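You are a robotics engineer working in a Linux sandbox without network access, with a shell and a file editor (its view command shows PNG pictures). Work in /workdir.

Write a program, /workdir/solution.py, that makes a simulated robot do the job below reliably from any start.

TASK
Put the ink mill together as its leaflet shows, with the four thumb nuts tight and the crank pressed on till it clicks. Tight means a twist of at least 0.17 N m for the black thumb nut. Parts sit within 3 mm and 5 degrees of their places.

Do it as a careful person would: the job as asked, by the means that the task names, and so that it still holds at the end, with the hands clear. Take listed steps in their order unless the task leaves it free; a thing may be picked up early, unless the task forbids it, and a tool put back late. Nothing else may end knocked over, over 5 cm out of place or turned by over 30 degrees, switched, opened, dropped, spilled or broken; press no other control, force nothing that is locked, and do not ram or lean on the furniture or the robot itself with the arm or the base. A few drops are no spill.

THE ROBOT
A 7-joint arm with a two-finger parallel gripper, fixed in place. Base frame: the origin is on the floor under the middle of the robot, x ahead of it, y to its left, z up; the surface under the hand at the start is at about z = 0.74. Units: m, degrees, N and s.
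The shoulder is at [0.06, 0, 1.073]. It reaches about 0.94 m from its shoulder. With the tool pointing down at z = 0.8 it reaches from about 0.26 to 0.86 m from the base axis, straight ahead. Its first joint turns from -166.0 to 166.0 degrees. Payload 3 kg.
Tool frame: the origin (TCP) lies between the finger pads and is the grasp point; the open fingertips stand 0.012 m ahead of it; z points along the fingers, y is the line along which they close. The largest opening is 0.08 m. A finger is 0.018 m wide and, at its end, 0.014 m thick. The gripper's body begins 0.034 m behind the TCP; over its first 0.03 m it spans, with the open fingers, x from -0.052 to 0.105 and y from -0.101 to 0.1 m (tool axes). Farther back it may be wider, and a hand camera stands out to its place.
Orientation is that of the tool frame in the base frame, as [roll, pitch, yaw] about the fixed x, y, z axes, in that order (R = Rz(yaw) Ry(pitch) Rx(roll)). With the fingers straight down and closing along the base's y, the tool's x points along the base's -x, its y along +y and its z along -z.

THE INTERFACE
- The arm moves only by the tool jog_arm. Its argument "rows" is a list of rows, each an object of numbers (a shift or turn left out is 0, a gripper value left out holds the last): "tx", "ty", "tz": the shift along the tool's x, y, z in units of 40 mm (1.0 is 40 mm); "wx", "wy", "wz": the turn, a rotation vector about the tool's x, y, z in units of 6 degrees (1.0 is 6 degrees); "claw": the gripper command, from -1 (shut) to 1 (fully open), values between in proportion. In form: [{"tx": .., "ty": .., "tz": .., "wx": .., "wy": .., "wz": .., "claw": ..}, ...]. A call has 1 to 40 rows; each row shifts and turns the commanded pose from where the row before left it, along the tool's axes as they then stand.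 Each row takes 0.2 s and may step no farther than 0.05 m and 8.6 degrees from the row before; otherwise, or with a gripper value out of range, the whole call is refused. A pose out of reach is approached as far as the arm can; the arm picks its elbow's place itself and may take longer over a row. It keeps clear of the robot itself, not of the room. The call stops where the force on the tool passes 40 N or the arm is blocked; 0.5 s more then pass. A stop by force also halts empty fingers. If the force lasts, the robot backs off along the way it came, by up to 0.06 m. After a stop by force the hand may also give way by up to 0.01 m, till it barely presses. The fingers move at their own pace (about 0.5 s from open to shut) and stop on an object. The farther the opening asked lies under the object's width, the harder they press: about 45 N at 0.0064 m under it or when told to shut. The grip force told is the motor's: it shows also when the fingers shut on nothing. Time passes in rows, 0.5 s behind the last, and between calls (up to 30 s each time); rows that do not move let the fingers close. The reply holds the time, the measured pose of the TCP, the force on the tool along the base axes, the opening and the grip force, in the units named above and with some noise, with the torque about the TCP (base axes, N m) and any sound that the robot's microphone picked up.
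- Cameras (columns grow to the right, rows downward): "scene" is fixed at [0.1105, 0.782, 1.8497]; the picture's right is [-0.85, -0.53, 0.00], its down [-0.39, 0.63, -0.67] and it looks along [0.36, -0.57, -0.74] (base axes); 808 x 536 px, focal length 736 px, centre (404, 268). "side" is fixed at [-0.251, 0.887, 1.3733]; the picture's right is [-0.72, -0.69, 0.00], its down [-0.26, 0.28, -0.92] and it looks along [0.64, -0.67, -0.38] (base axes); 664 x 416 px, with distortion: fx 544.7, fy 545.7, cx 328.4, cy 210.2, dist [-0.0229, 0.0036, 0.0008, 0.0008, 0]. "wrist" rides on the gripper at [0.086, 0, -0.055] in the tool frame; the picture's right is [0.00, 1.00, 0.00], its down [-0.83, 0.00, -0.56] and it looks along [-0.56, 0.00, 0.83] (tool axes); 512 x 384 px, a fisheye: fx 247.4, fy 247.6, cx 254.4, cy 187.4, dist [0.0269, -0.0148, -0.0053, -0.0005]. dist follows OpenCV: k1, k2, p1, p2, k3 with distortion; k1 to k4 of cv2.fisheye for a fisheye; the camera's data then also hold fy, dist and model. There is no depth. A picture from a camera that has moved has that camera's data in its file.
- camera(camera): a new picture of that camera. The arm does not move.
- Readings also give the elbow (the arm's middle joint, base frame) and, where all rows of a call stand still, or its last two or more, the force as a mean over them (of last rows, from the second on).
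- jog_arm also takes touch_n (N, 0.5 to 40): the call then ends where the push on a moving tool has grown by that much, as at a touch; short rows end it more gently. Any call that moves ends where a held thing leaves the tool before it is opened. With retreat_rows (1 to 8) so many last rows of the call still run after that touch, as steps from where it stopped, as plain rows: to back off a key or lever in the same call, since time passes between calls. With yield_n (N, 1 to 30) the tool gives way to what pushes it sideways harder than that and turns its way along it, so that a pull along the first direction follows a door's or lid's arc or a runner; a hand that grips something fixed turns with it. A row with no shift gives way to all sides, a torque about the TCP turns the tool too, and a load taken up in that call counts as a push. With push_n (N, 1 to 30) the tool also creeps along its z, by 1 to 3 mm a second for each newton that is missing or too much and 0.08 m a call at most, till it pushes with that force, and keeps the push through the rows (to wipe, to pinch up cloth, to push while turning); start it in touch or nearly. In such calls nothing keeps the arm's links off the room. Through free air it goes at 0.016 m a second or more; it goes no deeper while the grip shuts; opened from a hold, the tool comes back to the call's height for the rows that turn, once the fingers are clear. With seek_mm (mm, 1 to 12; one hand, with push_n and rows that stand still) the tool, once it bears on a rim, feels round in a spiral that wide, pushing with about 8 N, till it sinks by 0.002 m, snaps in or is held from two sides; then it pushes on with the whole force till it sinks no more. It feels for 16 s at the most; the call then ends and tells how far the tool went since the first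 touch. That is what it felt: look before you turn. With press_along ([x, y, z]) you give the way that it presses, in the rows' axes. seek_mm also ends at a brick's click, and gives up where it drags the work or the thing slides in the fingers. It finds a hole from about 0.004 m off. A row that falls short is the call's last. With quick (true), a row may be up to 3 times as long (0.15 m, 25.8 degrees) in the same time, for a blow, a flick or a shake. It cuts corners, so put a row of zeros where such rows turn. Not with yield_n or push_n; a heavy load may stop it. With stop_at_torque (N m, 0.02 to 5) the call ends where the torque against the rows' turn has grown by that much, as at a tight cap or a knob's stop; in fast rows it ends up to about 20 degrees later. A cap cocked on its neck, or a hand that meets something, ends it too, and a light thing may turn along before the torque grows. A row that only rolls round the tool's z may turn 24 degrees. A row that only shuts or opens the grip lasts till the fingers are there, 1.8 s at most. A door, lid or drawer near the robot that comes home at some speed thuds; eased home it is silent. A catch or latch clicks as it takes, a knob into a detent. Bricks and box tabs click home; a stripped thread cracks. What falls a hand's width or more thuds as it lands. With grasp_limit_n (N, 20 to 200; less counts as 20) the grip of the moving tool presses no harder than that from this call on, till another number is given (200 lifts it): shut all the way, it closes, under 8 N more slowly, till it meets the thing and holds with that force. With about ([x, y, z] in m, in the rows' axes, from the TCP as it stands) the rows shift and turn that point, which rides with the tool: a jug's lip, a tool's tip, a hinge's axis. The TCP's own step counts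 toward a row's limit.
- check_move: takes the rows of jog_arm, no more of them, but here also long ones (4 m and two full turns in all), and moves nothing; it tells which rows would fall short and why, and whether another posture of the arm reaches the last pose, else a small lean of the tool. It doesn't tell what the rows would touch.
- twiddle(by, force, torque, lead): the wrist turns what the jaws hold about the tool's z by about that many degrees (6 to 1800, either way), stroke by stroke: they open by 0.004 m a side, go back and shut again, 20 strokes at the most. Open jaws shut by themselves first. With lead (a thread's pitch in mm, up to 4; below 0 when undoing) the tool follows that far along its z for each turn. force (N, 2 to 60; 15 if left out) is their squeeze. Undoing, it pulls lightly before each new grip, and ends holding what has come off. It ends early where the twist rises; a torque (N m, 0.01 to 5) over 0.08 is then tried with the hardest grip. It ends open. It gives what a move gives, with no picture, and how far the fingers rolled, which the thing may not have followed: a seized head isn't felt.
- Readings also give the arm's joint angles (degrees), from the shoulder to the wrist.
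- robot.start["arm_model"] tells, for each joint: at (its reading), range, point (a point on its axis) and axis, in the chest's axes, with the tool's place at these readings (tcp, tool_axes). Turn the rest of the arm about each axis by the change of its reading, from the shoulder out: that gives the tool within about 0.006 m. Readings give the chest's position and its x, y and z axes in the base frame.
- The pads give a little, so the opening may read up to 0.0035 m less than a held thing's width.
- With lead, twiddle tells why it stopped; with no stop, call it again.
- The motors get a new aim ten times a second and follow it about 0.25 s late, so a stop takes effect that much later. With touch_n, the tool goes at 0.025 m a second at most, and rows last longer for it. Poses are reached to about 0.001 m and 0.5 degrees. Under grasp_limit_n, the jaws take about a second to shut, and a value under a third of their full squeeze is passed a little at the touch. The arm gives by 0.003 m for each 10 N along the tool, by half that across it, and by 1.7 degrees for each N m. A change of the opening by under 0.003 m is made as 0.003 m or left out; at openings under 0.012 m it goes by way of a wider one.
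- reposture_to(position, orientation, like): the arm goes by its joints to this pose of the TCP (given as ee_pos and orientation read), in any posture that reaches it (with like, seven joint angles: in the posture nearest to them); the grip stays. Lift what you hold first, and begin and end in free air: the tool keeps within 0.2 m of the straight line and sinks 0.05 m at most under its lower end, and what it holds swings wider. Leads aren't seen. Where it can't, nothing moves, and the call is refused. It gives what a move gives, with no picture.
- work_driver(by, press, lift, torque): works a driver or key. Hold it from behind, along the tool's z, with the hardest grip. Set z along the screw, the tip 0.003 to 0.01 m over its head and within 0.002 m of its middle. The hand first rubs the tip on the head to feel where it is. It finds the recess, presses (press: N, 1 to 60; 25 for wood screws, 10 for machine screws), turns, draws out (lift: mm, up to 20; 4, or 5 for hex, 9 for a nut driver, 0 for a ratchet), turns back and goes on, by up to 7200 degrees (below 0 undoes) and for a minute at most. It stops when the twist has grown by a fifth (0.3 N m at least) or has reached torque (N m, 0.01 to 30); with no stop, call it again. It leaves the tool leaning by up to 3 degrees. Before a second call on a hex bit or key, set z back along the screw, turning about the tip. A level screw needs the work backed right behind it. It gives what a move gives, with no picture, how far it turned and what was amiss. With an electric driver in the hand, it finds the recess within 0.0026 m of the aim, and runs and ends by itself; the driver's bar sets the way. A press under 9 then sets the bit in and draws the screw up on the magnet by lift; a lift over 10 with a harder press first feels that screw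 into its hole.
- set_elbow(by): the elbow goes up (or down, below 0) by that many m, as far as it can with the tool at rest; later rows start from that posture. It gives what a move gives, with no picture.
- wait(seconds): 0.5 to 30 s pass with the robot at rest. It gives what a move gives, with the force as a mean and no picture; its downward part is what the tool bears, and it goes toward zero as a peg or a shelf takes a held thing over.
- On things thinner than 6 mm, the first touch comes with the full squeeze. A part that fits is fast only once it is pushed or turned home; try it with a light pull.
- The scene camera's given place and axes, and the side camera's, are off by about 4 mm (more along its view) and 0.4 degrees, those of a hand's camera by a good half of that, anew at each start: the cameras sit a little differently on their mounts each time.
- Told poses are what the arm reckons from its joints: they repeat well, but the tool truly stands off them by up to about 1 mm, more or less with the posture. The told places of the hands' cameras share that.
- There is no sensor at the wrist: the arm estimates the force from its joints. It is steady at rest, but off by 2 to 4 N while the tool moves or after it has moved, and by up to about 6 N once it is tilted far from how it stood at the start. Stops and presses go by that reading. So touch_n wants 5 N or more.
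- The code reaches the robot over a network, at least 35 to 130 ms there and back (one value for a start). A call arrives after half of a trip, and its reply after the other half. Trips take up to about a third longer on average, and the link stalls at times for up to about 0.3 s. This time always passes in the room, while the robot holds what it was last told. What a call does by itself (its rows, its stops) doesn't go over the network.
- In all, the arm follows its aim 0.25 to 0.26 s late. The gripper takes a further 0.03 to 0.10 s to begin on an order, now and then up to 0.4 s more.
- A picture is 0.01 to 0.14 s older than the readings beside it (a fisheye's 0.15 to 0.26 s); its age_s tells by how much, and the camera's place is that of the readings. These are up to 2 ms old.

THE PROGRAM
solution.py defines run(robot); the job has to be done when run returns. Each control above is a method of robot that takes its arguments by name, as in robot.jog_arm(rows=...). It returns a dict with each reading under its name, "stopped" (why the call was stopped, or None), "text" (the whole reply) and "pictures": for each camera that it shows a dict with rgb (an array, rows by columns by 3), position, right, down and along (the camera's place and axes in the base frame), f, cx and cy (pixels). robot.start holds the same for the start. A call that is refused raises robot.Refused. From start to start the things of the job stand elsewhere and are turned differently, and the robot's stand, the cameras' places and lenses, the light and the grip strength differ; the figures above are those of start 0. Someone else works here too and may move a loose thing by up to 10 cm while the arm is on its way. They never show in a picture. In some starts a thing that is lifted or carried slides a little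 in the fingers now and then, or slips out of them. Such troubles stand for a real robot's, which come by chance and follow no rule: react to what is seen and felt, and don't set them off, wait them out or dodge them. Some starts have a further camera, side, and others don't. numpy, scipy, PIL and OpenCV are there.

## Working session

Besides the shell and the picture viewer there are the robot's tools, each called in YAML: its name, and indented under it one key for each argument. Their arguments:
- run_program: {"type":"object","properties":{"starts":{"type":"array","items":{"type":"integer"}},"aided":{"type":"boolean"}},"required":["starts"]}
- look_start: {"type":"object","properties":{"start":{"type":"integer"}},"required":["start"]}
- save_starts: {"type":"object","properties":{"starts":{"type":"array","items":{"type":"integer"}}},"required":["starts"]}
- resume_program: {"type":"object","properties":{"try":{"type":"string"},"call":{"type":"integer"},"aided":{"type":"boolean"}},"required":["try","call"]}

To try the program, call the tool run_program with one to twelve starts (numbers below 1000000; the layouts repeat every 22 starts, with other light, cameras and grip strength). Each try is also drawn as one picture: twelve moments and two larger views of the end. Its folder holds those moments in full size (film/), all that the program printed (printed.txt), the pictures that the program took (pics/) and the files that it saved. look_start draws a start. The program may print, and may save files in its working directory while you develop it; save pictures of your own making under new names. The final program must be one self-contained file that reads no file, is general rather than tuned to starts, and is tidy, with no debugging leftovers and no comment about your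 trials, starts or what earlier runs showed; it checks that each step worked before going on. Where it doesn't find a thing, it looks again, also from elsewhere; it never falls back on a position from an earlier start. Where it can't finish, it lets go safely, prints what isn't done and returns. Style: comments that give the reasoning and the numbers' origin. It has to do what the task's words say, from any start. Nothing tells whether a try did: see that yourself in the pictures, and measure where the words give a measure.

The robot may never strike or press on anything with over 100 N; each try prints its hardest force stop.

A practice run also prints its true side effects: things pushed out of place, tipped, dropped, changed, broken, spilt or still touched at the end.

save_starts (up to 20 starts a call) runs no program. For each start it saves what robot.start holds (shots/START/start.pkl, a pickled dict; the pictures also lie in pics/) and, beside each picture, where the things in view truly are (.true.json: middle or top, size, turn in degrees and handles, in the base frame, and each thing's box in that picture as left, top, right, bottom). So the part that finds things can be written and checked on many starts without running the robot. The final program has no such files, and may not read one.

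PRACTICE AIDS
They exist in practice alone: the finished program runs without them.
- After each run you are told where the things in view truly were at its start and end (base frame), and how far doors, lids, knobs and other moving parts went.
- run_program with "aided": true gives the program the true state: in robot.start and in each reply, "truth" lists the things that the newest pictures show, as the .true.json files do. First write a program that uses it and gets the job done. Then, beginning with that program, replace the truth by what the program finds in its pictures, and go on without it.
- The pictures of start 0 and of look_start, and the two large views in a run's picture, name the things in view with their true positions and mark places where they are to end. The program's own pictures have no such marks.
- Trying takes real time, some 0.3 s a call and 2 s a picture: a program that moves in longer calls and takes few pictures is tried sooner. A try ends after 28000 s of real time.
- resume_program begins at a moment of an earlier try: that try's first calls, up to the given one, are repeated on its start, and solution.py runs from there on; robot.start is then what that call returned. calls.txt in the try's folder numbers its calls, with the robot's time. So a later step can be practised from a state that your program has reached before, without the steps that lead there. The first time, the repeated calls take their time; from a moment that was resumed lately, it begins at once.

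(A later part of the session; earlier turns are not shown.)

```bash
cd /workdir/dev && cat p4_arm.py p5_plan.py
```

```text
# ---------------------------------------------------------------- the arm

DOWN = pose(R=np.diag([-1.0, 1.0, -1.0]))  # fingers down, camera on the side of -x
FINGERTIP = 0.012  # beyond the TCP
FLANGE_TO_TCP, WRIST_OFFSET = 0.21, 0.088  # from the arm model's joint axes
UPPER_ARM, FOREARM = 0.3266, 0.3928  # shoulder to elbow to wrist
FOREARM_RADIUS = 0.075  # from the fixed cameras' pictures, with some air
LONGEST = 0.7145  # of the two together, with the elbow still bent the right way
TOUCH = 6  # N; the force reading is off by up to 4 N in motion


def posture(T):
    """The elbow and the wrist's centre, and the angles of joints 6 and 7, with the tool at T.

    This is the posture of longest reach: elbow up, wrist on the shoulder's side.
    """
    axis = T[:3, 2]
    top = T[:3, 3] - FLANGE_TO_TCP * axis
    toward = unit(SHOULDER - top - ((SHOULDER - top) @ axis) * axis)
    wrist = top + WRIST_OFFSET * toward
    reach = np.linalg.norm(wrist - SHOULDER)
    out = (wrist - SHOULDER) / reach
    along = np.clip((UPPER_ARM ** 2 - FOREARM ** 2 + reach ** 2) / (2 * reach), -UPPER_ARM, UPPER_ARM)
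    elbow = (SHOULDER + along * out
             + np.sqrt(UPPER_ARM ** 2 - along ** 2) * unit((axis @ out) * out - axis))
    forearm = unit(wrist - elbow)
    bend = np.degrees(np.arctan2(-forearm @ toward, forearm @ axis))
    roll = np.degrees(np.arctan2(-toward @ T[:3, 1], toward @ T[:3, 0]))
    return elbow, wrist, bend, (roll + 225) % 360 - 225


def polar(T):
    """A pose as distance, bearing and height from the shoulder, lean (two numbers) and spin."""
    bearing = heading(T[:3, 3] - SHOULDER)
    R = (turn(EZ, -bearing) @ T)[:3, :3]
    lean = unit(np.cross(-EZ, R[:, 2])) * angle(-EZ, R[:, 2])
    spin = heading(-(Rotation.from_rotvec(-lean, degrees=True).apply(R[:, 0])))
    return np.array([np.linalg.norm((T[:3, 3] - SHOULDER)[:2]), bearing, T[2, 3], *lean[:2],
                     (spin + 135) % 360 - 135])


def from_polar(x):
    lean = pose(R=Rotation.from_rotvec((x[3], x[4], 0), degrees=True).as_matrix())
    return (shift(*SHOULDER[:2], x[2]) @ turn(EZ, x[1]) @ shift(x[0]) @ lean
            @ turn(EZ, x[5]) @ DOWN)


def straight(A, B, step, degrees=7.0):
    """Poses on the straight way from A (left out) to B."""
    distance, turned = gap(A, B)
    n = max(1, int(np.ceil(max(distance / step, turned / degrees))))
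    x = numbers(inv(A) @ B)
    return [A @ motion(x * k / n) for k in range(1, n + 1)]


def within_reach(T, slack=0):
    """Whether the arm gets there with room left in its elbow and its last two joints.

    A slack of 1 loosens the limits a little, one of -1 tightens them.
    """
    _, wrist, bend, roll = posture(T)
    return (0.21 - 0.02 * slack < np.linalg.norm(wrist - SHOULDER) < LONGEST + 0.002 * slack
            and -5 < bend < 160 and abs(roll + 45) < 147 + 10 * slack)


def eased(x):
    """A polar pose, drawn in or stood up by as little as the arm needs to get there."""
    for share, pull in itertools.product((1, 0.8, 0.6, 0.4), np.arange(0, 0.05, 0.005)):
        y = x * (1, 1, 1, share, share, 1) - (pull, 0, 0, 0, 0, 0)
        if within_reach(from_polar(y)):
            return y
    return x


class Arm:
    """The robot's controls in terms of poses. `T` is the tool's measured pose."""

    def __init__(self, robot):
        self.robot, self.clicks = robot, 0
        self.read(robot.start)

    def read(self, reply):
        self.T = pose(reply["ee_pos"],
                      Rotation.from_euler("xyz", reply["orientation"], degrees=True).as_matrix())
        self.force = np.array(reply["contact_force"])  #DEV
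        self.twist = -np.array(reply["wrist_torque"]) @ self.T[:3, 2]  # against a clockwise roll
        self.width, self.elbow = reply["width"], reply["elbow"]
        self.stopped, self.text = reply["stopped"], reply["text"]
        self.clicks += "snap" in self.text or "click" in self.text

    def follow(self, poses, opening=None, **options):
        """Moves through the poses, one a row. Tells whether it came to the last.

        Rows are counted from the measured pose, so the arm's lag never adds up.
        """
        rows = []
        for before, after in zip([self.T, *poses], poses):
            x = numbers(inv(before) @ after)
            rows.append(dict(zip(("tx", "ty", "tz", "wx", "wy", "wz"),
                                 map(float, np.r_[x[:3] / 0.04, np.degrees(x[3:]) / 6]))))
        if opening is not None:
            rows[0]["claw"] = float(np.clip(opening / 0.04 - 1, -1, 1))
        for first in range(0, len(rows), 40):
            self.read(self.robot.jog_arm(rows=rows[first:first + 40], **options))
            if self.stopped or "out of reach" in self.text:
                return False
        return True

    def move(self, T, step=0.02, **options):
        """Goes straight to T and rests a moment, so that a picture would be a fresh one."""
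        return self.follow([*straight(self.T, T, step), T], **options)

    def feel(self, T, step=0.004, touch=TOUCH):
        """Goes straight to T unless it touches something. Tells whether the way was free."""
        return self.follow(straight(self.T, T, step), touch_n=touch)

    def settle(self, T, tolerance=0.5 * MM, degrees=0.4):
        """Nudges the tool to T: the joints stick, so it goes in jumps of up to 1 mm."""
        for gain in (0.9, 0.7, 0.6, 0.5):
            miss = numbers(inv(self.T) @ T)
            if np.linalg.norm(miss[:3]) < tolerance and np.degrees(np.linalg.norm(miss[3:])) < degrees:
                return
            self.move(self.T @ motion(gain * miss))

    def roll(self, degrees, step=20.0):
        """Turns the tool about its own axis, clockwise as seen from behind it."""
        n = max(1, int(np.ceil(abs(degrees) / step)))
        self.read(self.robot.jog_arm(rows=[{"wz": float(degrees) / n / 6}] * n))

    def press(self, way, force, **options):
        """Pushes that way (base axes) for a second."""
        along = [float(a) for a in way @ self.T[:3, :3]]
        self.read(self.robot.jog_arm(rows=[{}] * 5, push_n=force, press_along=along, **options))

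    def grip(self, opening):
        self.follow([self.T], opening=opening)

    def raise_elbow(self):
        """Left to itself the elbow drifts sideways, till a joint of the shoulder is at its end."""
        if np.linalg.norm(self.elbow - posture(self.T)[0]) > 0.08:
            self.read(self.robot.set_elbow(by=0.3))
            note("elbow", np.linalg.norm(self.elbow - posture(self.T)[0]))  #DEV

    def untangle(self):
        """Takes a fresh posture, so high up that the swing meets nothing."""
        _, bearing, _, *turned = polar(self.T)
        self.move(raised(self.T, 0.04))
        self.move(from_polar((0.55, bearing, TABLE_Z + 0.38, *turned)), 0.03)
        T = from_polar((0.55, bearing, TABLE_Z + 0.38, 0, 0, 0))
        try:
            self.read(self.robot.reposture_to(
                position=T[:3, 3].tolist(), like=[float(bearing), 0, 0, 105, 0, 70, -45],
                orientation=Rotation.from_matrix(T[:3, :3]).as_euler("xyz", degrees=True).tolist()))
        except self.robot.Refused:
            self.raise_elbow()


# ---------------------------------------------------------------- planning

RELEASE = 3 * MM  # how far each finger backs off a seated part
TALLEST = 0.135  # the finished mill (115 mm) and some air
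HOVER = 0.055  # over a grip: the fingertips clear the part and the camera is near it
LINE_UP = 18  # mm before its narrow fit, where a part stops to be looked at: room for a slide

# Plans are weighed by cost. One point is 7 mm less room than the 10 mm that
# are wanted, or 10 degrees of skew, or 33 degrees of lean.
DETOUR = 5.0  # taking a part twice

# Manners of gripping: by how many degrees the line of closing is turned and
# tilted off the part's own, and by how many mm the hand stays back. The bolder
# ones are for the rim of the arm's reach, and are only tried above a cost.
SQUARE = [(0, 0, 0)]
SKEWED = [(0, 0, 7), (0, 0, 11), *sorted({
    (k * twist, j * tilt, 0) for j in SIDES for k in SIDES for twist, tilt in (
        (0, 8), (0, 16), (0, 24), (0, 32), (15, 0), (15, 12), (15, 24), (30, 0), (30, 12))})]
SHALLOW = [(twist, tilt, 7) for twist in range(-30, 31, 6) for tilt in range(-28, 29, 4)]
MANNERS = ((SQUARE, 0), (SKEWED, 3.5), (SHALLOW, 2 * DETOUR))


@dataclasses.dataclass(eq=False)
class Part:
    kind: Kind
    T: np.ndarray
    mark: float = 1.0
    known: bool = True  # there is no doubt what it is and which way round it lies
    studied: bool = False  # it has been looked at from close by
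    fitted: bool = False  # it is in the mill, or isn't to be moved at all
    jams: int = 0  # how often it wouldn't go in with its present grip
    detours: int = 0  # how often it was put down, upright, for a new grip
    failed: list = dataclasses.field(default_factory=list)  # grips that didn't work


@dataclasses.dataclass(eq=False)
class Seat:
    """A part's place in the mill's axes, and how it goes in."""
    kind: Kind
    at: tuple  # mm
    entry: float  # mm before that place, where the narrow fit begins
    turns: tuple = (pose(), turn(EZ, 180))  # the turns of the part that are all the same
    way: tuple = (0, 0, -1)
    short: float = 0.0  # mm before that place, where the fingers have to let go
    proud: float = 0.0  # mm before that place, from where it is screwed or clicked home
    tilt: float = 21.0  # the most that the tool may lean there

    def poses(self, frame):
        return [frame @ pose(np.array(self.at) * MM) @ R for R in self.turns]

    def before(self, frame, mm):
        """The shift from the seat to so many mm before it."""
        return pose(-mm * MM * frame[:3, :3] @ self.way)


@dataclasses.dataclass
class Plan:
    part: Part
    cost: float
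    grip: np.ndarray  # the tool's pose at the part
    width: float
    opening: float
    in_hand: np.ndarray  # the part's pose in the tool's axes, once the jaws have squared it
    goal: np.ndarray = None  # the part's pose when it is let go
    rest: np.ndarray = None  # where it then lies on the table; None if the goal is its seat


def leaflet_steps():
    """The seats in the order of the leaflet. The nuts are done up crosswise."""
    rolls = tuple(turn(EY, a) for a in range(-40, 41, 10))
    spins = tuple(turn(EZ, a) for a in range(0, 360, 30))
    return [
        # Lower down a wall hides the dish from the camera; the fingers meet the ribs round it.
        Seat(DISH, (-PITCH, 0, BASE_TOP), 22, short=0.5),
        *[Seat(BLOCK, (x, k * WALL_Y, SLOT_FLOOR), WALL_TOP - SLOT_FLOOR)
          for k in SIDES for x in (PITCH, 0, -PITCH)],
        *[Seat(ROLLER, (x, 0, AXLE_Z), 14, rolls) for x in (PITCH, -PITCH)],
        Seat(DRIVE, (0, 0, AXLE_Z), 14, rolls),
        Seat(BAR, (0, -WALL_Y, WALL_TOP), STUD_TOP - WALL_TOP),
        Seat(BAR, (0, WALL_Y, WALL_TOP), STUD_TOP - WALL_TOP, short=10.5),  # a finger meets the gears
        *[Seat(NUT, (j * STUD_X, k * WALL_Y, BAR_TOP), STUD_TOP - BAR_TOP, spins, proud=7, tilt=4)
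          for j, k in ((-1, -1), (1, 1), (1, -1), (-1, 1))],
        Seat(HOPPER, (PITCH / 2, 0, BAR_TOP), 10),
        Seat(GUARD, (0, GUARD_Y, BASE_TOP), 20, (pose(),), short=10),  # a finger meets the bar
        Seat(CRANK, (0, -68, AXLE_Z), 15, (ON_END, inv(ON_END), pose()), way=(0, 1, 0), proud=7),
    ]


def cheapest(plans):
    return min(filter(None, plans), key=lambda plan: plan.cost, default=None)


def on_pads(kind, in_hand, depth, slope):
    """Whether both pads lie that deep on skin that slopes toward the hand by less than `slope`."""
    skin, normals = apply(in_hand, kind.skin), kind.normals @ in_hand[:3, :3].T
    facing = normals[(np.abs(skin[:, 0]) < 0.009) & (skin[:, 2] < FINGERTIP - depth)
                     & (normals[:, 2] > -slope), 1]
    return np.any(facing > 0.6) and np.any(facing < -0.6)


def releases(plan):
    """Ways to let a held part go over the table: the cost, its pose then, and its pose at rest.

    Near the table the hand can't lean far. So a part that is being stood up
    may be let go a little early and a little high, to topple the rest of the way.
    """
    kind, y, hand = plan.part.kind, plan.grip[:3, 1], hand_shape(plan.opening).corners
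    level = unit(y * (1, 1, 0))
    held = turn(cross(y, level), angle(y, level)) @ plan.grip @ plan.in_hand
    for low, below, above in kind.rests_about(held, level):
        rest = kind.on_table(turn(level, low) @ held)
        if min(below, above) < 4 or angle((rest @ inv(plan.in_hand))[:3, 2], -EZ) > 95:
            continue
        for early in range(-35, 36, 5):
            if -0.75 * below <= early <= 0.75 * above:
                goal = kind.on_table(about(apply(rest, kind.centre), turn(level, early)) @ rest)
                T = goal @ inv(plan.in_hand)
                lean, least = angle(T[:3, 2], -EZ), TABLE_Z + np.where(hand[:, 2] < 0, 5, 0.5) * MM
                drop = max(0, np.max(least - apply(T, hand)[:, 2]))
                if drop < 0.01 and lean < 61:
                    cost = 0.11 * kind.tilt(rest) + 0.004 * early ** 2 + 0.3 * drop / MM + 0.01 * lean
                    yield cost, raised(goal, drop), rest


class Bench:
    """What is known to stand on the table, and the ways of the hand between it."""

    def __init__(self, frame, leaflet):
        self.frame, self.leaflet = Part(FRAME, frame, fitted=True), Part(LEAFLET, leaflet, fitted=True)
        self.parts = [self.frame, self.leaflet]
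        # Cells of 1 cm that may hold something unknown, such as the neighbour's
        # things. A cell is struck out once the table has been seen through it.
        cells = np.mgrid[-0.7:0.7:0.01, -0.7:0.7:0.01, 0.008:0.13:0.01].reshape(3, -1).T
        cells = apply(frame, cells)
        self.cells = cells[np.linalg.norm(cells[:, :2] - SHOULDER[:2], axis=1) < 1.0]
        self.doubted = np.zeros(len(self.cells), bool)  # it was seen, and not clear
        self.excused = np.zeros(len(self.cells), bool)  # it was seen against a known thing

    def cover(self, but=None):
        return [(p.kind.shape, p.T) for p in self.parts if p is not but]

    def loose(self, kind=None, known=None):
        """The parts that aren't fitted yet, the likeliest first."""
        return sorted((p for p in self.parts if not p.fitted
                       and kind in (None, p.kind) and known in (None, p.known)), key=lambda p: -p.mark)

    def carve(self, view):
        grid = view.grid(4)
        known = covered(view, view.on_level(grid.reshape(-1, 2), TABLE_Z), self.cover(), 5 * MM)
        known = cv2.resize(np.float32(known).reshape(grid.shape[:2]), tuple(view.size)) > 0
        clear = cv2.erode(np.uint8(colour_maps(view)["table"]), np.ones((2, 2), np.uint8)) > 0
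        pixels = view.project(self.cells)
        seen = view.inside(pixels) & shows(view, "open", pixels)
        u, v = np.clip(np.rint(pixels).astype(int), 0, view.size - 1).T
        keep = ~(seen & clear[v, u] & ~known[v, u])
        self.cells, self.doubted = self.cells[keep], (self.doubted | seen)[keep]
        self.excused = (self.excused | seen & known[v, u])[keep]

    def room(self, T, opening, but=None):
        """How far the hand at T keeps from the table and from the known things."""
        hand, back = hand_shape(round(opening, 3)), inv(T)
        elbow, wrist = posture(T)[:2]
        low = apply(T, hand.corners)[:, 2] - TABLE_Z
        # The fingertips have to come near the table; the rest should keep off it.
        least = min(low[hand.corners[:, 2] < 0].min() - 3 * MM, wrist[2] - TABLE_Z - FOREARM_RADIUS)
        for part in self.parts:
            middle = apply(part.T, part.kind.middle)
            if part is but or np.linalg.norm(middle - T[:3, 3]) > part.kind.radius + 0.35:
                continue
            points = apply(part.T, part.kind.points[::4 if part is self.leaflet else 1])
            points = points[points[:, 2] > TABLE_Z + low.min() - 0.015]
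            if len(points):
                way = unit(elbow - wrist)
                off = points - wrist - np.outer(np.maximum((points - wrist) @ way, 0), way)
                away = min(-hand.depth(apply(back, points)).max(),
                           np.sqrt((off * off).sum(1).min()) - FOREARM_RADIUS)
                least = min(least, away - 5 * MM * (part is self.leaflet))  # its top is seen from afar only
        return least

    def hits(self, T, opening):
        """How many of the cells that may hold something unknown lie in the hand at T."""
        cells = self.cells[self.doubted & ~self.excused]
        cells = cells[np.abs(cells - T[:3, 3]).max(1) < 0.2]
        return np.sum(hand_shape(round(opening, 3)).depth(apply(inv(T), cells)) > -3 * MM)

    def cost(self, T, opening, but=None, least=1.5 * MM):
        """What speaks against having the hand at T; infinite where it can't be there.

        A few doubtful cells may be shadows, but 15 of them are worth a detour,
        and fewer once a grip on this part has failed.
        """
        if not within_reach(T) or (room := self.room(T, opening, but)) < least:
            return np.inf
        hits = self.hits(T, opening) * (1 + len(but.failed if but else ()))
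        return (0.15 * max(0, 10 - room / MM) + 0.25 * min(hits, 40) + 0.5 * np.log1p(hits)
                + 0.5 * (not within_reach(T, -1)))

    def grip(self, part, hold, T, back):
        """The grip on a hold with the tool turned as in T and drawn back by so many mm, or None."""
        kind, (at, axis, width) = part.kind, hold
        at, line, y = apply(part.T, at), part.T[:3, :3] @ axis, T[:3, 1]
        line = line * np.sign(line @ y)
        skew, level = angle(line, y), abs(y[2]) < 0.01
        squared = about(at, turn(cross(line, y), skew)) @ part.T
        # A leaning fingertip reaches lower with its corner, so the hand stays higher.
        higher = level * (FINGERTIP * (-T[2, 2] - 1) + 0.009 * abs(T[2, 0]))
        T = raised(pose(at, T[:3, :3]), higher) @ shift(z=-back * MM)
        if (not all(within_reach(raised(T, up)) for up in (0.01, HOVER))
                or any(alike(T, B, 0.015, 15) for B in part.failed)):
            return None
        skin = apply(inv(T) @ part.T, kind.skin)
        between = skin[(np.abs(skin[:, 0]) < 0.01) & (skin[:, 2] < FINGERTIP)
                       & (np.abs(skin[:, 1]) < width / 2 + 0.012), 1]
        needed = width if skew < 1 else 2 * np.abs(between).max(initial=width / 2)
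        for play in (7 * MM, 4 * MM, 2.5 * MM):
            opening = round(min(max(needed + 2 * play, 0.013), 0.08), 3)
            hand, depth = hand_shape(opening), min(3 * MM, width)
            low = apply(T, hand.corners[hand.corners[:, 2] > 0])[:, 2].min()
            grip = T @ shift(z=max(TABLE_Z + 2 * MM - low, 0) / T[2, 2])
            lying, in_hand = inv(grip) @ part.T, inv(grip) @ squared
            # A round thing that is held above its middle would be squeezed out.
            if not (on_pads(kind, lying, depth, 1) and on_pads(kind, in_hand, depth, 0.1)):
                continue
            # The dish's shape is solid, so a finger inside its thin wall isn't tested.
            if width > 3 * MM and hand.depth(apply(lying, kind.points)).max() > -MM:
                continue
            cost = self.cost(grip, opening, part) + 0.1 * (7 - play / MM)
            if cost < np.inf:
                if level and skew > 3 and any(overlap(kind, squared, *c, 0) for c in self.cover(part)):
                    return None
                cost += 0.03 * angle(T[:3, 2], -EZ) + 0.1 * skew + 0.2 * back
                return Plan(part, cost, grip, width, opening, in_hand)
        return None

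    def grips(self, part, manner):
        """The ways to take a part where it lies.

        The hand may always lean about the line of closing. With a skew that
        line is also turned or tilted, and the part gives way as the jaws shut.
        """
        found = []
        for rank, hold in enumerate(part.kind.holds):
            line = part.T[:3, :3] @ hold[1]
            if abs(line[2]) > 0.35:
                continue
            all_round = part.kind in (NUT, HOPPER) and not hold[0][:2].any() and abs(part.T[2, 2]) > 0.9
            for side, (twist, tilt, back), lean in itertools.product(SIDES, manner, range(-60, 61, 10)):
                if twist and all_round:
                    continue
                y = apply(turn(EZ, twist), unit(side * line * (1, 1, 0)))
                T = turn(y, lean) @ pose(R=np.array([cross(y, -EZ), y, -EZ]).T) @ turn(EX, tilt)
                if plan := self.grip(part, hold, T, back):
                    plan.cost += 0.3 * (rank > 0 and not all_round)
                    found.append(plan)
        return found

    def direct(self, seat, grips):
        """The best grip that also suits the seat, or None."""
        best, frame = None, self.frame.T
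        for plan, goal in itertools.product(grips, seat.poses(frame)):
            T = seat.before(frame, seat.short) @ goal @ inv(plan.in_hand)
            lean = angle(T[:3, 2], -EZ)
            cost = plan.cost + 0.06 * lean
            if lean > seat.tilt or plan.width < 0.01 or (best and cost >= best.cost):
                continue
            # A nut has to turn about the tool's axis, and the hand has most
            # room for that with its camera on the robot's side.
            if seat.kind is NUT and (np.hypot(*plan.in_hand[:2, 3]) > 2.5 * MM or abs(polar(T)[5]) > 31):
                continue
            if seat.kind is CRANK and np.linalg.norm(plan.in_hand[:3, 3]) > 0.03:
                continue  # only a hold on the hub pushes it straight
            cost += max(self.cost(seat.before(frame, mm) @ T, plan.width + 2 * RELEASE, plan.part, MM / 2)
                        for mm in (0, seat.entry + LINE_UP - seat.short))
            if cost < (best.cost if best else np.inf):
                best = dataclasses.replace(plan, cost=cost, goal=goal, rest=None)
        return best

    def free_spots(self, part):
        """Places on bare table at a handy distance, the roomiest first."""
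        bearing = heading(self.frame.T[:3, 3] - SHOULDER)
        spots = np.array([from_polar((r, bearing + a, TABLE_Z, 0, 0, 0))[:3, 3]
                          for r in np.arange(0.40, 0.73, 0.02) for a in range(-30, 31, 2)])
        taken = [apply(p.T, p.kind.points[::5]) for p in self.parts if p is not part]
        taken = np.concatenate([*taken, self.cells[self.cells[:, 2] < TABLE_Z + 0.01]])
        free = cKDTree(taken[:, :2]).query(spots[:, :2])[0] - part.kind.radius
        # The hand reaches 0.11 m sideways, from 4 cm up.
        roomy = cKDTree(taken[taken[:, 2] > TABLE_Z + 0.04, :2]).query(spots[:, :2])[0] - 0.08
        merit = (np.minimum(np.minimum(free, roomy), 0.05)
                 - 0.03 * np.linalg.norm(spots - part.T[:3, 3], axis=1))
        return [spots[k] for k in np.argsort(-merit) if free[k] > 0.01][:24:6]

    def aside(self, seat, grips):
        """The best way to put a part down on a free spot, upright or nearer to it; or None.

        If it can, it is left turned as in its seat, so that the next grip suits both.
        """
        if not grips:
            return None
        best, part = None, grips[0].part
        ways = sorted(((plan.cost + cost + DETOUR * (1 + part.detours), plan, goal, rest)
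                       for plan in grips for cost, goal, rest in releases(plan)), key=lambda w: w[0])
        wanted = [T[:3, :3] for T in seat.poses(self.frame.T)] if seat.kind is part.kind else []
        for (least, plan, goal, rest), spot, yaw in itertools.product(
                ways[:60], self.free_spots(part), range(0, 360, 30)):
            if best and least >= best.cost:
                break
            there = shift(*spot[:2]) @ turn(EZ, yaw) @ shift(*-apply(rest, part.kind.middle)[:2])
            goal, rest = there @ goal, there @ rest
            cost = least + 0.001 * min(yaw, 360 - yaw) + 0.25 * min(
                (3 - np.sum(R * rest[:3, :3]) for R in wanted), default=0)
            if not best or cost < best.cost:
                cost += self.cost(goal @ inv(plan.in_hand), plan.opening, part)
                if cost < (best.cost if best else np.inf):
                    best = dataclasses.replace(plan, cost=cost, goal=goal, rest=rest)
        return best

    def plan(self, parts, seat, near=None):
        """Takes one of the parts straight to the seat if that is handy, else to a better place first.

        Grips `near` the given one are preferred, so that the hand doesn't waver.
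        """
        best = None
        for manner, above in MANNERS:
            if best and best.cost < above:
                break
            grips = [self.grips(part, manner) for part in parts]
            for plan in itertools.chain(*grips):
                plan.cost += near is not None and not alike(plan.grip, near, 0.015, 12)
            fitting = [plan for plan in itertools.chain(*grips) if plan.part.kind is seat.kind]
            best = cheapest([best, self.direct(seat, sorted(fitting, key=lambda plan: plan.cost))])
            if not best or best.cost > DETOUR:
                best = cheapest([best, *(self.aside(seat, some) for some in grips)])
        return best

    def make_way(self, part, seat):
        """A plan to move a neighbour that keeps the hand from the part, or None."""
        plans = []
        for other in self.loose(known=True):
            apart = np.linalg.norm((other.T - part.T)[:2, 3]) - other.kind.radius - part.kind.radius
            if other is not part and apart < 0.08:
                self.parts.remove(other)
                freed = self.grips(part, SQUARE) or self.grips(part, SKEWED)
                self.parts.append(other)
                if freed:
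                    plans.append(self.plan([other], seat))
        return cheapest(plans)

    def overlooks(self, spin):
        """Free poses for views of the whole work area. From 0.21 m up they overlap by about half."""
        for x, y in ((0, 0), (0, 1), (-1, 1), (-1, 0), (-1, -1), (0, -1)):
            far, bearing = polar(self.frame.T @ shift(0.25 * x - 0.02, 0.27 * y) @ DOWN)[:2]
            for pull in (0, 0.05, 0.1, 0.15):
                T = from_polar((np.clip(far, 0.32, 0.77) - pull, bearing, TABLE_Z + 0.21, 0, 0, spin))
                if self.cost(T, 0.08, least=0.01) < np.inf:
                    yield T
                    break

    def viewpoints(self, part):
        """Free poses from which the camera sees a part close up: broadside, and then at a slant."""
        x, y, _ = apply(part.T, part.kind.middle)
        top = apply(part.T, part.kind.shape.corners)[:, 2].max()
        for turns in ((90, 270), (30, 150, 210, 330)):
            stops = []
            for a, up, pull in itertools.product(turns, (0.05, 0.09, 0.14), np.arange(0, 0.25, 0.04)):
                T = shift(x, y, top + up) @ turn(EZ, heading(part.T[:3, 0]) + a) @ shift(-0.035) @ DOWN
                T = from_polar(polar(T) - (pull, 0, 0, 0, 0, 0))
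                stops.append((self.cost(T, 0.08, least=0.01) + 20 * (up + pull), T))
            cost, T = min(stops, key=lambda stop: stop[0])
            if cost < np.inf:
                yield T

    def route(self, A, B, opening, held=None):
        """Rows from A to B: up, across in an arc round the robot, and down; or None.

        The way is drawn in toward the robot or raised till it has room. `held` is a plan.
        """
        load = apply(held.in_hand, held.part.kind.shape.corners) if held else np.zeros((1, 3))
        hang = max(FINGERTIP, *(np.max(T[2, 3] - apply(T, load)[:, 2]) for T in (A, B)))
        a, b, best = polar(A), polar(B), None
        tries = [(0, 0)] if alike(A, B, 0.03, 20) else []
        tries += [(TABLE_Z + TALLEST + hang + more, pull)
                  for more in (0, 0.06) for pull in (0, 0.06, 0.12, 0.2)]
        for height, pull in tries:
            stops, poses = [a, b], []
            if height:
                tops = [eased(np.r_[x[:2], max(height, min(a[2], b[2])), x[3:]]) for x in (a, b)]
                inner = [np.r_[max(x[0] - pull, min(x[0], 0.4)), x[1:]] for x in tops]
                stops = [a, tops[0], *inner, tops[1], b]
            for x, y in zip(stops, stops[1:]):
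                change = np.abs(y - x)
                far = np.linalg.norm([change[0], max(x[0], y[0]) * np.radians(change[1]), change[2]])
                turned = abs(y[1] + y[5] - x[1] - x[5]) + np.hypot(*change[3:5]) + 0.8 * change[1]
                n = int(np.ceil(max(far / 0.035, turned / 7.5) - 0.01))  # within a row's limits
                poses += [from_polar(x + (y - x) * (k + 1) / n) for k in range(n)]
            room = 0.012
            for T in poses[:-1]:
                if T[2, 3] > height - MM:
                    room = min(room, self.room(T, opening, held and held.part),
                               -LEAFLET.shape.depth(apply(inv(self.leaflet.T) @ T, load)).max(),
                               1 if within_reach(T, 1) else -1)
            if not best or room > best[0]:
                best = room, poses
            if room >= 0.012:
                break
        return [*best[1], B] if best[0] > 0 else None
```

```bash
cd /workdir/dev && cat p2_shapes.py x_dev.py build.py
```

```text
# ---------------------------------------------------------------- the mill
# Measures are in mm, taken from close pictures of the parts. The mill's axes:
# x from the dish to the back, y toward the gears, z up; the origin lies on the
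# table amid the four studs. Each part is drawn turned as it sits in the mill.

WALL_Y, STUD_X, PITCH = 54, 66, 37  # the walls' middles, the studs, slot to slot
BASE_TOP, SLOT_FLOOR, WALL_TOP, STUD_TOP = 12, 46, 68, 89
AXLE_Z, BAR_HEIGHT, GUARD_Y = 61.7, 12, 78
BAR_TOP = WALL_TOP + BAR_HEIGHT
SIDES = (-1, 1)


def span(side, a, b):
    return sorted((side * a, side * b))


def frame_shape():
    s = Shape(2.0, "green")
    base, floor, top = BASE_TOP - 2, SLOT_FLOOR - 1, WALL_TOP - 1  # rounded edges look lower
    s.box((-81.5, 81.5), (-65.6, 91.3), (0, base))
    for k in SIDES:
        wall = span(k, WALL_Y - 3.9, WALL_Y + 3.9)
        s.box((-57.4, 57.4), wall, (base, floor))
        for j in SIDES:
            s.box(span(j, 9.4, PITCH - 9.4), wall, (floor, top))
            s.box(span(j, PITCH + 9.4, 57.4), wall, (floor, top))
            s.box(span(j, 57.4, 74.6), span(k, WALL_Y - 6.7, WALL_Y + 6.7), (base, top))
    s.colour = None
    for k in SIDES:
        s.rod((k * STUD_X, GUARD_Y, base), (k * STUD_X, GUARD_Y, 30.5), 2, rims=(1,))
        for j in SIDES:
            s.rod((j * STUD_X, k * WALL_Y, top), (j * STUD_X, k * WALL_Y, STUD_TOP - 1), 2.9)
            s.arc((j * 75, k * 30, 11.2), EX, EY, 3.8)  # the heads of the screws in the base
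    return s.done()


def dish_shape():
    s = Shape(1.5, "blue")
    for s.lip, x, y, r, z in ((1, 26.9, 39.5, 8.6, 15.2), (-1, 24.3, 36.9, 5.8, 14.8),
                              (-1, 26.5, 39, 7.9, 1.8)):
        for j in SIDES:
            s.line((j * x, r - y, z), (j * x, y - r, z))
            s.line((r - x, j * y, z), (x - r, j * y, z))
            for k in SIDES:
                s.arc((j * (x - r), k * (y - r), z), j * EX, k * EY, r, 0, 90)
    s.hull([(j * (x - a), k * (y - b), z) for j in SIDES for k in SIDES
            for x, y, z in ((26.9, 39.5, 14.8), (26.2, 38.7, 0))
            for a, b in ((0, 8), (2.4, 2.4), (8, 0))])
    return s.done()


def block_shape():
    s = Shape(1.0, "brass")
    s.box((-6.5, 6.5), (-7.4, 7.4), (0, 10.7), edges=False)
    for j in SIDES:
        s.box(span(j, 6.5, 8.7), (-7.4, 7.4), (1.4, 22))  # the lower edges are chamfered
        s.line((-6.5, j * 7.4, 0), (6.5, j * 7.4, 0))
        s.arc((0, j * 7.4, 16.3), EX, EZ, 5.3, 180, 360)
        for k in SIDES:
            s.box(span(j, 8.7, 12.9), span(k, 4.4, 7.4), (0.9, 22))
    return s.done()


def roller_shape(drive):
    s = Shape(1.5, "dull" if drive else "white")
    s.rod((0, -27.5, 0), (0, 27.5, 0), 18.2)
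    s.colour = "brown"
    s.rod((0, 72.2, 0), (0, 80.2, 0), 18.4)
    s.colour = None
    s.rod((0, -68, 0), (0, 72.2, 0), 4.9, rims=(0,))
    for k in SIDES:
        s.rod((0, k * 42.1, 0), (0, k * 44.6, 0), 8)
    if drive:
        s.rod((0, -83, 0), (0, -68, 0), 3.8, rims=(0,))
    return s.done()


def bar_shape():
    s = Shape(1.5, "shiny")
    s.box((-75, 75), (-7, 7), (0, BAR_HEIGHT + 0.2))
    s.colour = None
    for k in SIDES:
        s.arc((k * STUD_X, 0, BAR_HEIGHT + 0.2), EX, EY, 3.45)
        s.rod((k * PITCH / 2, 0, BAR_HEIGHT), (k * PITCH / 2, 0, 22), 2.3, rims=(0,))
    return s.done()


def nut_shape():
    s = Shape(1.0, "black")
    s.rod((0, 0, 6), (0, 0, 16), 11.7)
    s.arc((0, 0, 16), EX, EY, 3.3)
    s.colour = "brass"
    s.rod((0, 0, 0), (0, 0, 6), 6, rims=(0,))
    return s.done()


def hopper_shape():
    s = Shape(1.5, "copper")
    s.box((-13, 13), (-61, 61), (0, 2.8))
    s.rod((0, 0, 2.8), (0, 0, 20), 9.5, 21, rims=())
    s.rod((0, 0, 20), (0, 0, 36), 21, rims=())
    s.arc((0, 0, 36), EX, EY, 20.2)
    for k in SIDES:
        s.arc((0, k * WALL_Y, 2.8), EX, EY, 2.9)
    return s.done()


def guard_shape():
    s = Shape(2.0, "red")
    s.box((-59.5, 59.5), (-7.9, 7.9), (71.5, 75))
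    s.box((-59.5, 59.5), (5.2, 7.9), (24.3, 71.5))
    for k in SIDES:
        s.box(span(k, 59.5, 72.9), (-7.9, 7.9), (0, 75))
    return s.done()


def crank_shape():
    """The origin is the mouth of the bore."""
    s = Shape(1.0, "brown")
    s.rod((0, -5.5, -39.6), (0, -34.6, -39.6), 6.2, 7.7, rims=())
    s.rod((0, -34.6, -39.6), (0, -39.6, -39.6), 7.7, 5.5, rims=(1,))
    s.colour = "steel"
    s.rod((0, 0, 0), (0, -18.8, 0), 8.9)
    s.arc((0, 0, 0), EX, EZ, 4.5)
    s.box((-6.5, 6.5), (-5.5, 0), (-46.2, -7.5))
    return s.done()


def leaflet_shape():
    """An A3 card that leans back by 30 degrees; the origin is the middle of its foot."""
    s = Shape(8.0, "white")
    face = [(0, -210, 4), (0, 210, 4), (150, 210, 267), (150, -210, 267)]
    s.hull(face + [(x, k * 210, 0) for x in (0, 170) for k in SIDES])
    for i in range(4):
        s.line(face[i], face[i - 1])
    return s.done()


@functools.lru_cache(maxsize=None)
def hand_shape(opening, whole=True):
    """The hand in the tool's axes, or only as much of it as its own camera sees.

    The measures are the task's, filled in from the fixed cameras' pictures.
    """
    s, pad = Shape(), opening / MM / 2
    for k in SIDES:
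        s.box((-9, 9), span(k, pad, pad + 14.5), (-7, 12), edges=False)
        s.hull([(j * x, k * (pad + y), z) for j in SIDES for x, y, z in (
            (9, 5, -7), (9, 14.5, -7), (10.5, 26, -23), (10.5, 26, -36), (10.5, 8, -36))])
    s.hull([(j * x, k * y, z) for j in SIDES for k in SIDES
            for x, y, z in ((19, 103, -35), (22, 103, -100), (32 if whole else 22, 15, -100))])
    if whole:
        s.box((-53, -20), (-18, 18), (-82, -42), edges=False)
        s.hull([(x, k * 17, z) for k in SIDES  # the camera on its bracket
                for x, z in ((20, -85), (20, -98), (90, -82), (110, -63), (95, -43), (74, -58))])
        s.box((-46, 46), (-100, 100), (-145, -100), edges=False)
        s.rod((0, 0, -145), (0, 0, -300), 58, rims=())
    return s.done()


import pickle,time,os,sys
np.set_printoptions(precision=2,suppress=True,linewidth=170)
_S=dict(calls=0,pic=0,f=None)
def _w(s):
    if _S['f'] is None: _S['f']=open('log.txt','w')
    _S['f'].write(s+'\n'); _S['f'].flush()
def _fmt(a):
    if isinstance(a,np.ndarray) and a.shape==(6,) and abs(a).max()<3.2: return '['+' '.join(f'{x:.1f}' for x in a[:3]*1000)+' | '+' '.join(f'{x:.1f}' for x in np.degrees(a[3:]))+']'
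    if isinstance(a,np.ndarray): return '['+' '.join(f'{x:.3g}' for x in a.ravel())+']'
    if isinstance(a,(float,np.floating)): return f'{a:.3g}'
    if isinstance(a,(tuple,list)): return '('+' '.join(map(_fmt,a))+')'
    return str(a)
def note(*a): _w('# '+' '.join(map(_fmt,a)))
def sketch(tag,v,items,cover=()):
    sc=2; im=np.clip(cv2.resize(v.rgb,None,fx=sc,fy=sc,interpolation=cv2.INTER_CUBIC)*1.3,0,255).astype(np.uint8)
    for k,(sh,T) in enumerate(items):
        e=Edges(v,sh,T,2,[*v.cover,*cover,*items[:k]])
        if not len(e.points): continue
        for p,m,s in zip((v.project(apply(T,e.points))+0.5)*sc-0.5,e.misses(T),e.strength):
            cv2.circle(im,(int(p[0]*16),int(p[1]*16)),8,(0,255,255) if abs(m)<1 and s>6 else (255,0,0),-1,cv2.LINE_AA,4)
    name=f"s{_S['calls']:03d}{tag}"
    cv2.imwrite(name+'.jpg',im[...,::-1]); _w('# picture '+name)
class Logged:
    def __init__(s,r): s.r=r; s.start=r.start; s.Refused=r.Refused
    def __getattr__(s,n):
        def f(**k):
            rep=getattr(s.r,n)(**k); _S['calls']+=1
            kk={a:(len(b) if a=='rows' else b) for a,b in k.items()}
            if n=='camera':
                _w(f"{_S['calls']} camera"); pickle.dump(rep['pictures'][k['camera']],open(f"c{_S['calls']:03d}.pkl",'wb'))
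            elif 'ee_pos' in rep:
                extra=[l for l in rep['text'].split('\n') if l.split(':')[0] not in ('t','ee_pos','orientation','contact_force','wrist_torque','width','finger_force','joint angles','elbow','chest position','chest axes',"joints allow a turn about the tool's z of")]
                _w(f"{_S['calls']} {n} {_fmt(list(kk.items()))} t={rep['t']} p={rep['ee_pos']} F={rep['contact_force']} M={rep['wrist_torque']} w={rep['width']} g={rep['finger_force']} e={np.linalg.norm(rep['elbow']-posture(pose(rep['ee_pos'],Rotation.from_euler('xyz',rep['orientation'],degrees=True).as_matrix()))[0]):.2f} q={[round(x) for x in rep['joint angles']]} {' / '.join(extra)}")
            else: _w(f"{_S['calls']} {n} {rep['text']}")
            return rep
        return f
_K={k.name:k for k in [*WANTED,FRAME,LEAFLET]}
class _P(pickle.Pickler):
    def persistent_id(s,o): return o.name if isinstance(o,Kind) else None
class _U(pickle.Unpickler):
    def persistent_load(s,n): return _K[n]
def store(job,n):
    b=job.bench; note('======== step',n,'call',_S['calls'],'cpu',time.process_time())
    d={k:v for k,v in vars(job).items() if k not in('robot','arm','bench','seats','hold','held')}
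    bb={k:v for k,v in vars(b).items() if k not in('parts','frame','leaflet')}
    _P(open(f'state{n}.pkl','wb')).dump((n,_S['calls'],d,bb,[vars(p) for p in b.parts]))
def load_state(job,path):
    n,calls,d,bb,parts=_U(open(path,'rb')).load()
    vars(job).update(d); job.bench=b=Bench.__new__(Bench); vars(b).update(bb); b.parts=[Part(**p) for p in parts]; b.frame=b.parts[0]; b.leaflet=b.parts[1]; job.hold=None; job.tint=d.get('tint')
    return n,calls
def restore(job,steps):
    if job.robot.start['t']<0.5 or not RESUME: return False
    n,_S['calls']=load_state(job,RESUME)
    del steps[:n]
    return True
def experiment(job,steps): return False
import sys,re
parts=['p1_geom.py','p2_shapes.py','p3_find.py','p4_arm.py','p5_plan.py','p6_job.py']
s=''.join(open('/workdir/dev/'+f).read() for f in parts)
if sys.argv[1:]==['final']:
    s=''.join(l[4:].replace('  #UNDENT','') if '#UNDENT' in l else l for l in s.splitlines(True) if not l.rstrip().endswith('#DEV'))
else:
    extra=[open(a).read() for a in sys.argv[1:] if a.endswith('.py')]; sys.argv=[a for a in sys.argv if a==sys.argv[0] or not a.endswith('.py')]
    resume=f'/workdir/runs/{sys.argv[1]}/state{sys.argv[2]}.pkl' if sys.argv[1:] else None
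    s+=open('/workdir/dev/x_dev.py').read()+f'RESUME={resume!r}\n'+''.join(extra)
    if resume or extra: s=s.replace('View(robot.start["pictures"]["wrist"]).told','(View(robot.start["pictures"]["wrist"]).told if "wrist" in robot.start["pictures"] else pose())')
    if resume:
        ns={}; exec(s,ns); print('resume at call',ns['_U'](open(resume,'rb')).load()[1])
open('/workdir/solution.py','w').write(s); compile(s,'solution.py','exec')
```

```bash
cd /workdir/dev && python lg.py 020_start31 765 800 '#' | cut -c1-260; python mont.py 020_start31 2 s774held s782held s789in s793in; cat mont.py lg.py rep.py
```

```text
# frame 0.859 [-0.2 0.3 -0.0 | -0.0 -0.0 0.0]
# seated 0.974 0.904 (1 1) [0.9 1.1 0.9 | 0.6 -0.8 -0.0]
# ======== step 16 call 765 cpu 97.8
# close look hopper 0.883 [1.1 -0.4 -0.0 | 0.0 0.0 0.2]
# take 1.8 True 0.042 0.056 [0.84 21.4 0.775 -12.8 -15.4 140] skew 1.89e-15 [-12.1 -2.09e-09 33.2]
# gripped 0.0434 [1.0 -0.2 -0.4 | -0.2 -0.0 0.3]
# in hand 0.0434 0.897 [-1.2 -0.0 0.0 | 0.1 -0.3 0.2]
# or slid 0.839 0.851 [-0.0 0.0 0.1 | -0.1 -0.3 -0.2]
# in hand 0.0434 0.839 [-0.0 0.0 0.1 | -0.0 -0.2 -0.0]
# frame 0.849 [0.6 -0.3 0.4 | 0.0 -0.1 0.1]
# felt 8.63 [3.2 -0.3 -8.0 | -0.1 -0.0 -0.2] [0.5 0.2 1.6]
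# sought 2.73 [-0.6 0.2 -3.1 | 0.1 0.4 -2.5] [4.6 0 -0.2]
# TROUBLE it doesn't go in
# or slid 0.746 0.848 [-0.3 0.1 -0.2 | -1.1 0.7 2.8]
# in hand 0.0431 0.746 [-0.5 0.1 -0.1 | -0.8 0.0 1.3]
# frame 0.853 [0.5 -0.2 0.5 | 0.0 -0.1 0.1]
# felt 6.63 [3.6 -0.1 -5.7 | 0.2 -0.1 -0.4] [3.3 -2.3 1.2]
# sought -1.67 [7.2 -3.7 4.5 | 0.2 -0.8 0.2] [2.4 -0.9 3.2]
# frame 0.834 [0.7 -0.3 0.4 | 0.0 -0.0 0.1]
# seated 0.464 -0.883 (0.782 0.936) [0.1 0.1 -0.9 | 0.5 -0.2 -1.0]
# frame 0.851 [-0.3 0.3 0.1 | 0.0 -0.0 0.0]
# frame 0.759 [-0.1 -0.0 -0.1 | -0.0 -0.0 0.2]
# seated 0.361 1.53 (0.839 0.971) [1.2 -0.7 1.5 | 0.2 0.2 -2.1]
# MISS it isn't in its seat
# found hopper 0.2 [0.126 0.022 0.0267] 65.4
import sys,cv2,glob,numpy as np
run=glob.glob(f'/workdir/runs/{sys.argv[1]}*')[0]; cols=int(sys.argv[2]); ims=[]
crop=None
for n in sys.argv[3:]:
    if ',' in n: crop=[float(x) for x in n.split(',')]; continue
    im=cv2.imread(sorted(glob.glob(f'{run}/{n}*'))[0])
    if crop:
        x,y,w,h=map(int,crop[:4]); im=im[y:y+h,x:x+w]
        if len(crop)>4: im=cv2.resize(im,None,fx=crop[4],fy=crop[4],interpolation=cv2.INTER_AREA if crop[4]<1 else cv2.INTER_CUBIC)
    cv2.putText(im,n,(4,16),0,0.55,(0,255,255),1); ims.append(im)
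while len(ims)%cols: ims.append(np.zeros_like(ims[0]))
cv2.imwrite('/workdir/pics/a.png',np.vstack([np.hstack(ims[i:i+cols]) for i in range(0,len(ims),cols)]))
import sys,glob,re
d=glob.glob(f'/workdir/runs/{sys.argv[1]}')[0]; a,b=int(sys.argv[2]),int(sys.argv[3]); c=0
for l in open(d+'/log.txt'):
    if l[0].isdigit(): c=int(l.split()[0])
    if a<=c<=b and not l.startswith('# picture') and not l.endswith('camera\n'):
        l=re.sub(r'jog_arm |stops so far: \d+, the hardest at \d+ N|mean force: \[.*?\]|; the commanded pose.*| t=[\d.]+| e=[\d.]+'+('' if 'q' in sys.argv else r'| q=\[.*?\]'),'',l.rstrip())
        if '#' not in sys.argv or l[0]=='#': print(l.replace(', ',' ').replace('the force on the tool changed by as much as was asked','touch')[:230])
import sys,glob,re
for d in sorted(glob.glob(f'/workdir/runs/{sys.argv[1]}*'),key=lambda d:int(d.split('start')[1])):
    n='-'; o=[]; last=''; call=0; st=''
    for l in open(d+'/log.txt'):
        l=l.strip()
        if l[0].isdigit():
            call=l.split()[0]; last=l
            x=l.split('] ',4)[-1] if 'q=[' not in l else l.split('q=[')[1].split(']',1)[1]
            x=re.sub(r'stops so far: \d+, the hardest at \d+ N|mean force: \[.*?\]|the tool went since the first touch: \[.*?\]|; the commanded pose.*','',x).strip(' /')
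            if 'camera' in l or 'set_elbow' in l or not x or 'changed by as much as was asked' in x and 'sound' not in x or 'torque grew' in x and 'sound' not in x or x.startswith('stopped in row 5: it sank') and 'sound' not in x: continue
            o.append(f'{n}/{call}: {x[:150]}')
        elif '====' in l: n=l.split()[3]
        elif re.search('TROUBLE|MISS|gone|SLID|PROUD|clicks|pulled',l) or l.startswith('# found') and n!='-' and float(re.search(r' ([\d.]+) \[',l)[1])>0.33: o.append(f'{n}/{call} {l[2:130]}')
        elif l.startswith('# take') and (float(l.split('skew')[1].split()[0])>1 or float(l.split()[2])>4) : o.append(f'{n}/{call} {l[2:130]}')
        elif l.startswith('# studied') and not ('guard' in l and float(l.split()[3])>0.6): o.append(f'{n}/{call} {l[2:130]}')
        elif l.startswith('# in hand') and float(l.split()[4])<0.6: o.append(f'{n}/{call} {l[2:130]}')
        elif l.startswith('# seated') and float(l.split()[2])<0.6 : o.append(f'{n}/{call} {l[2:130]}')
        elif l.startswith('# calibrated'): st+=' cal'+l.split()[-1]
        elif l.startswith('# twists'):
            w,m=map(float,l.split()[2:4])
            if w>0: idle=m
            else: st+=' %s:%.2f'%(n,m-idle)
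    t=re.search(r't=([\d.]+)',last)
    print('==',d.split('/')[-1],'step',n,'calls',call,'t',t and t[1],st,open(d+'/printed.txt').read()[-300:].strip())
    if len(sys.argv)>2: o=[x for x in o if x.split('/')[0]!='-' and int(x.split('/')[0])>=int(sys.argv[2])]
    if 1:
        for x in o[:14]: print('  ',x)
        if len(o)>14: print('   ...',len(o))
```

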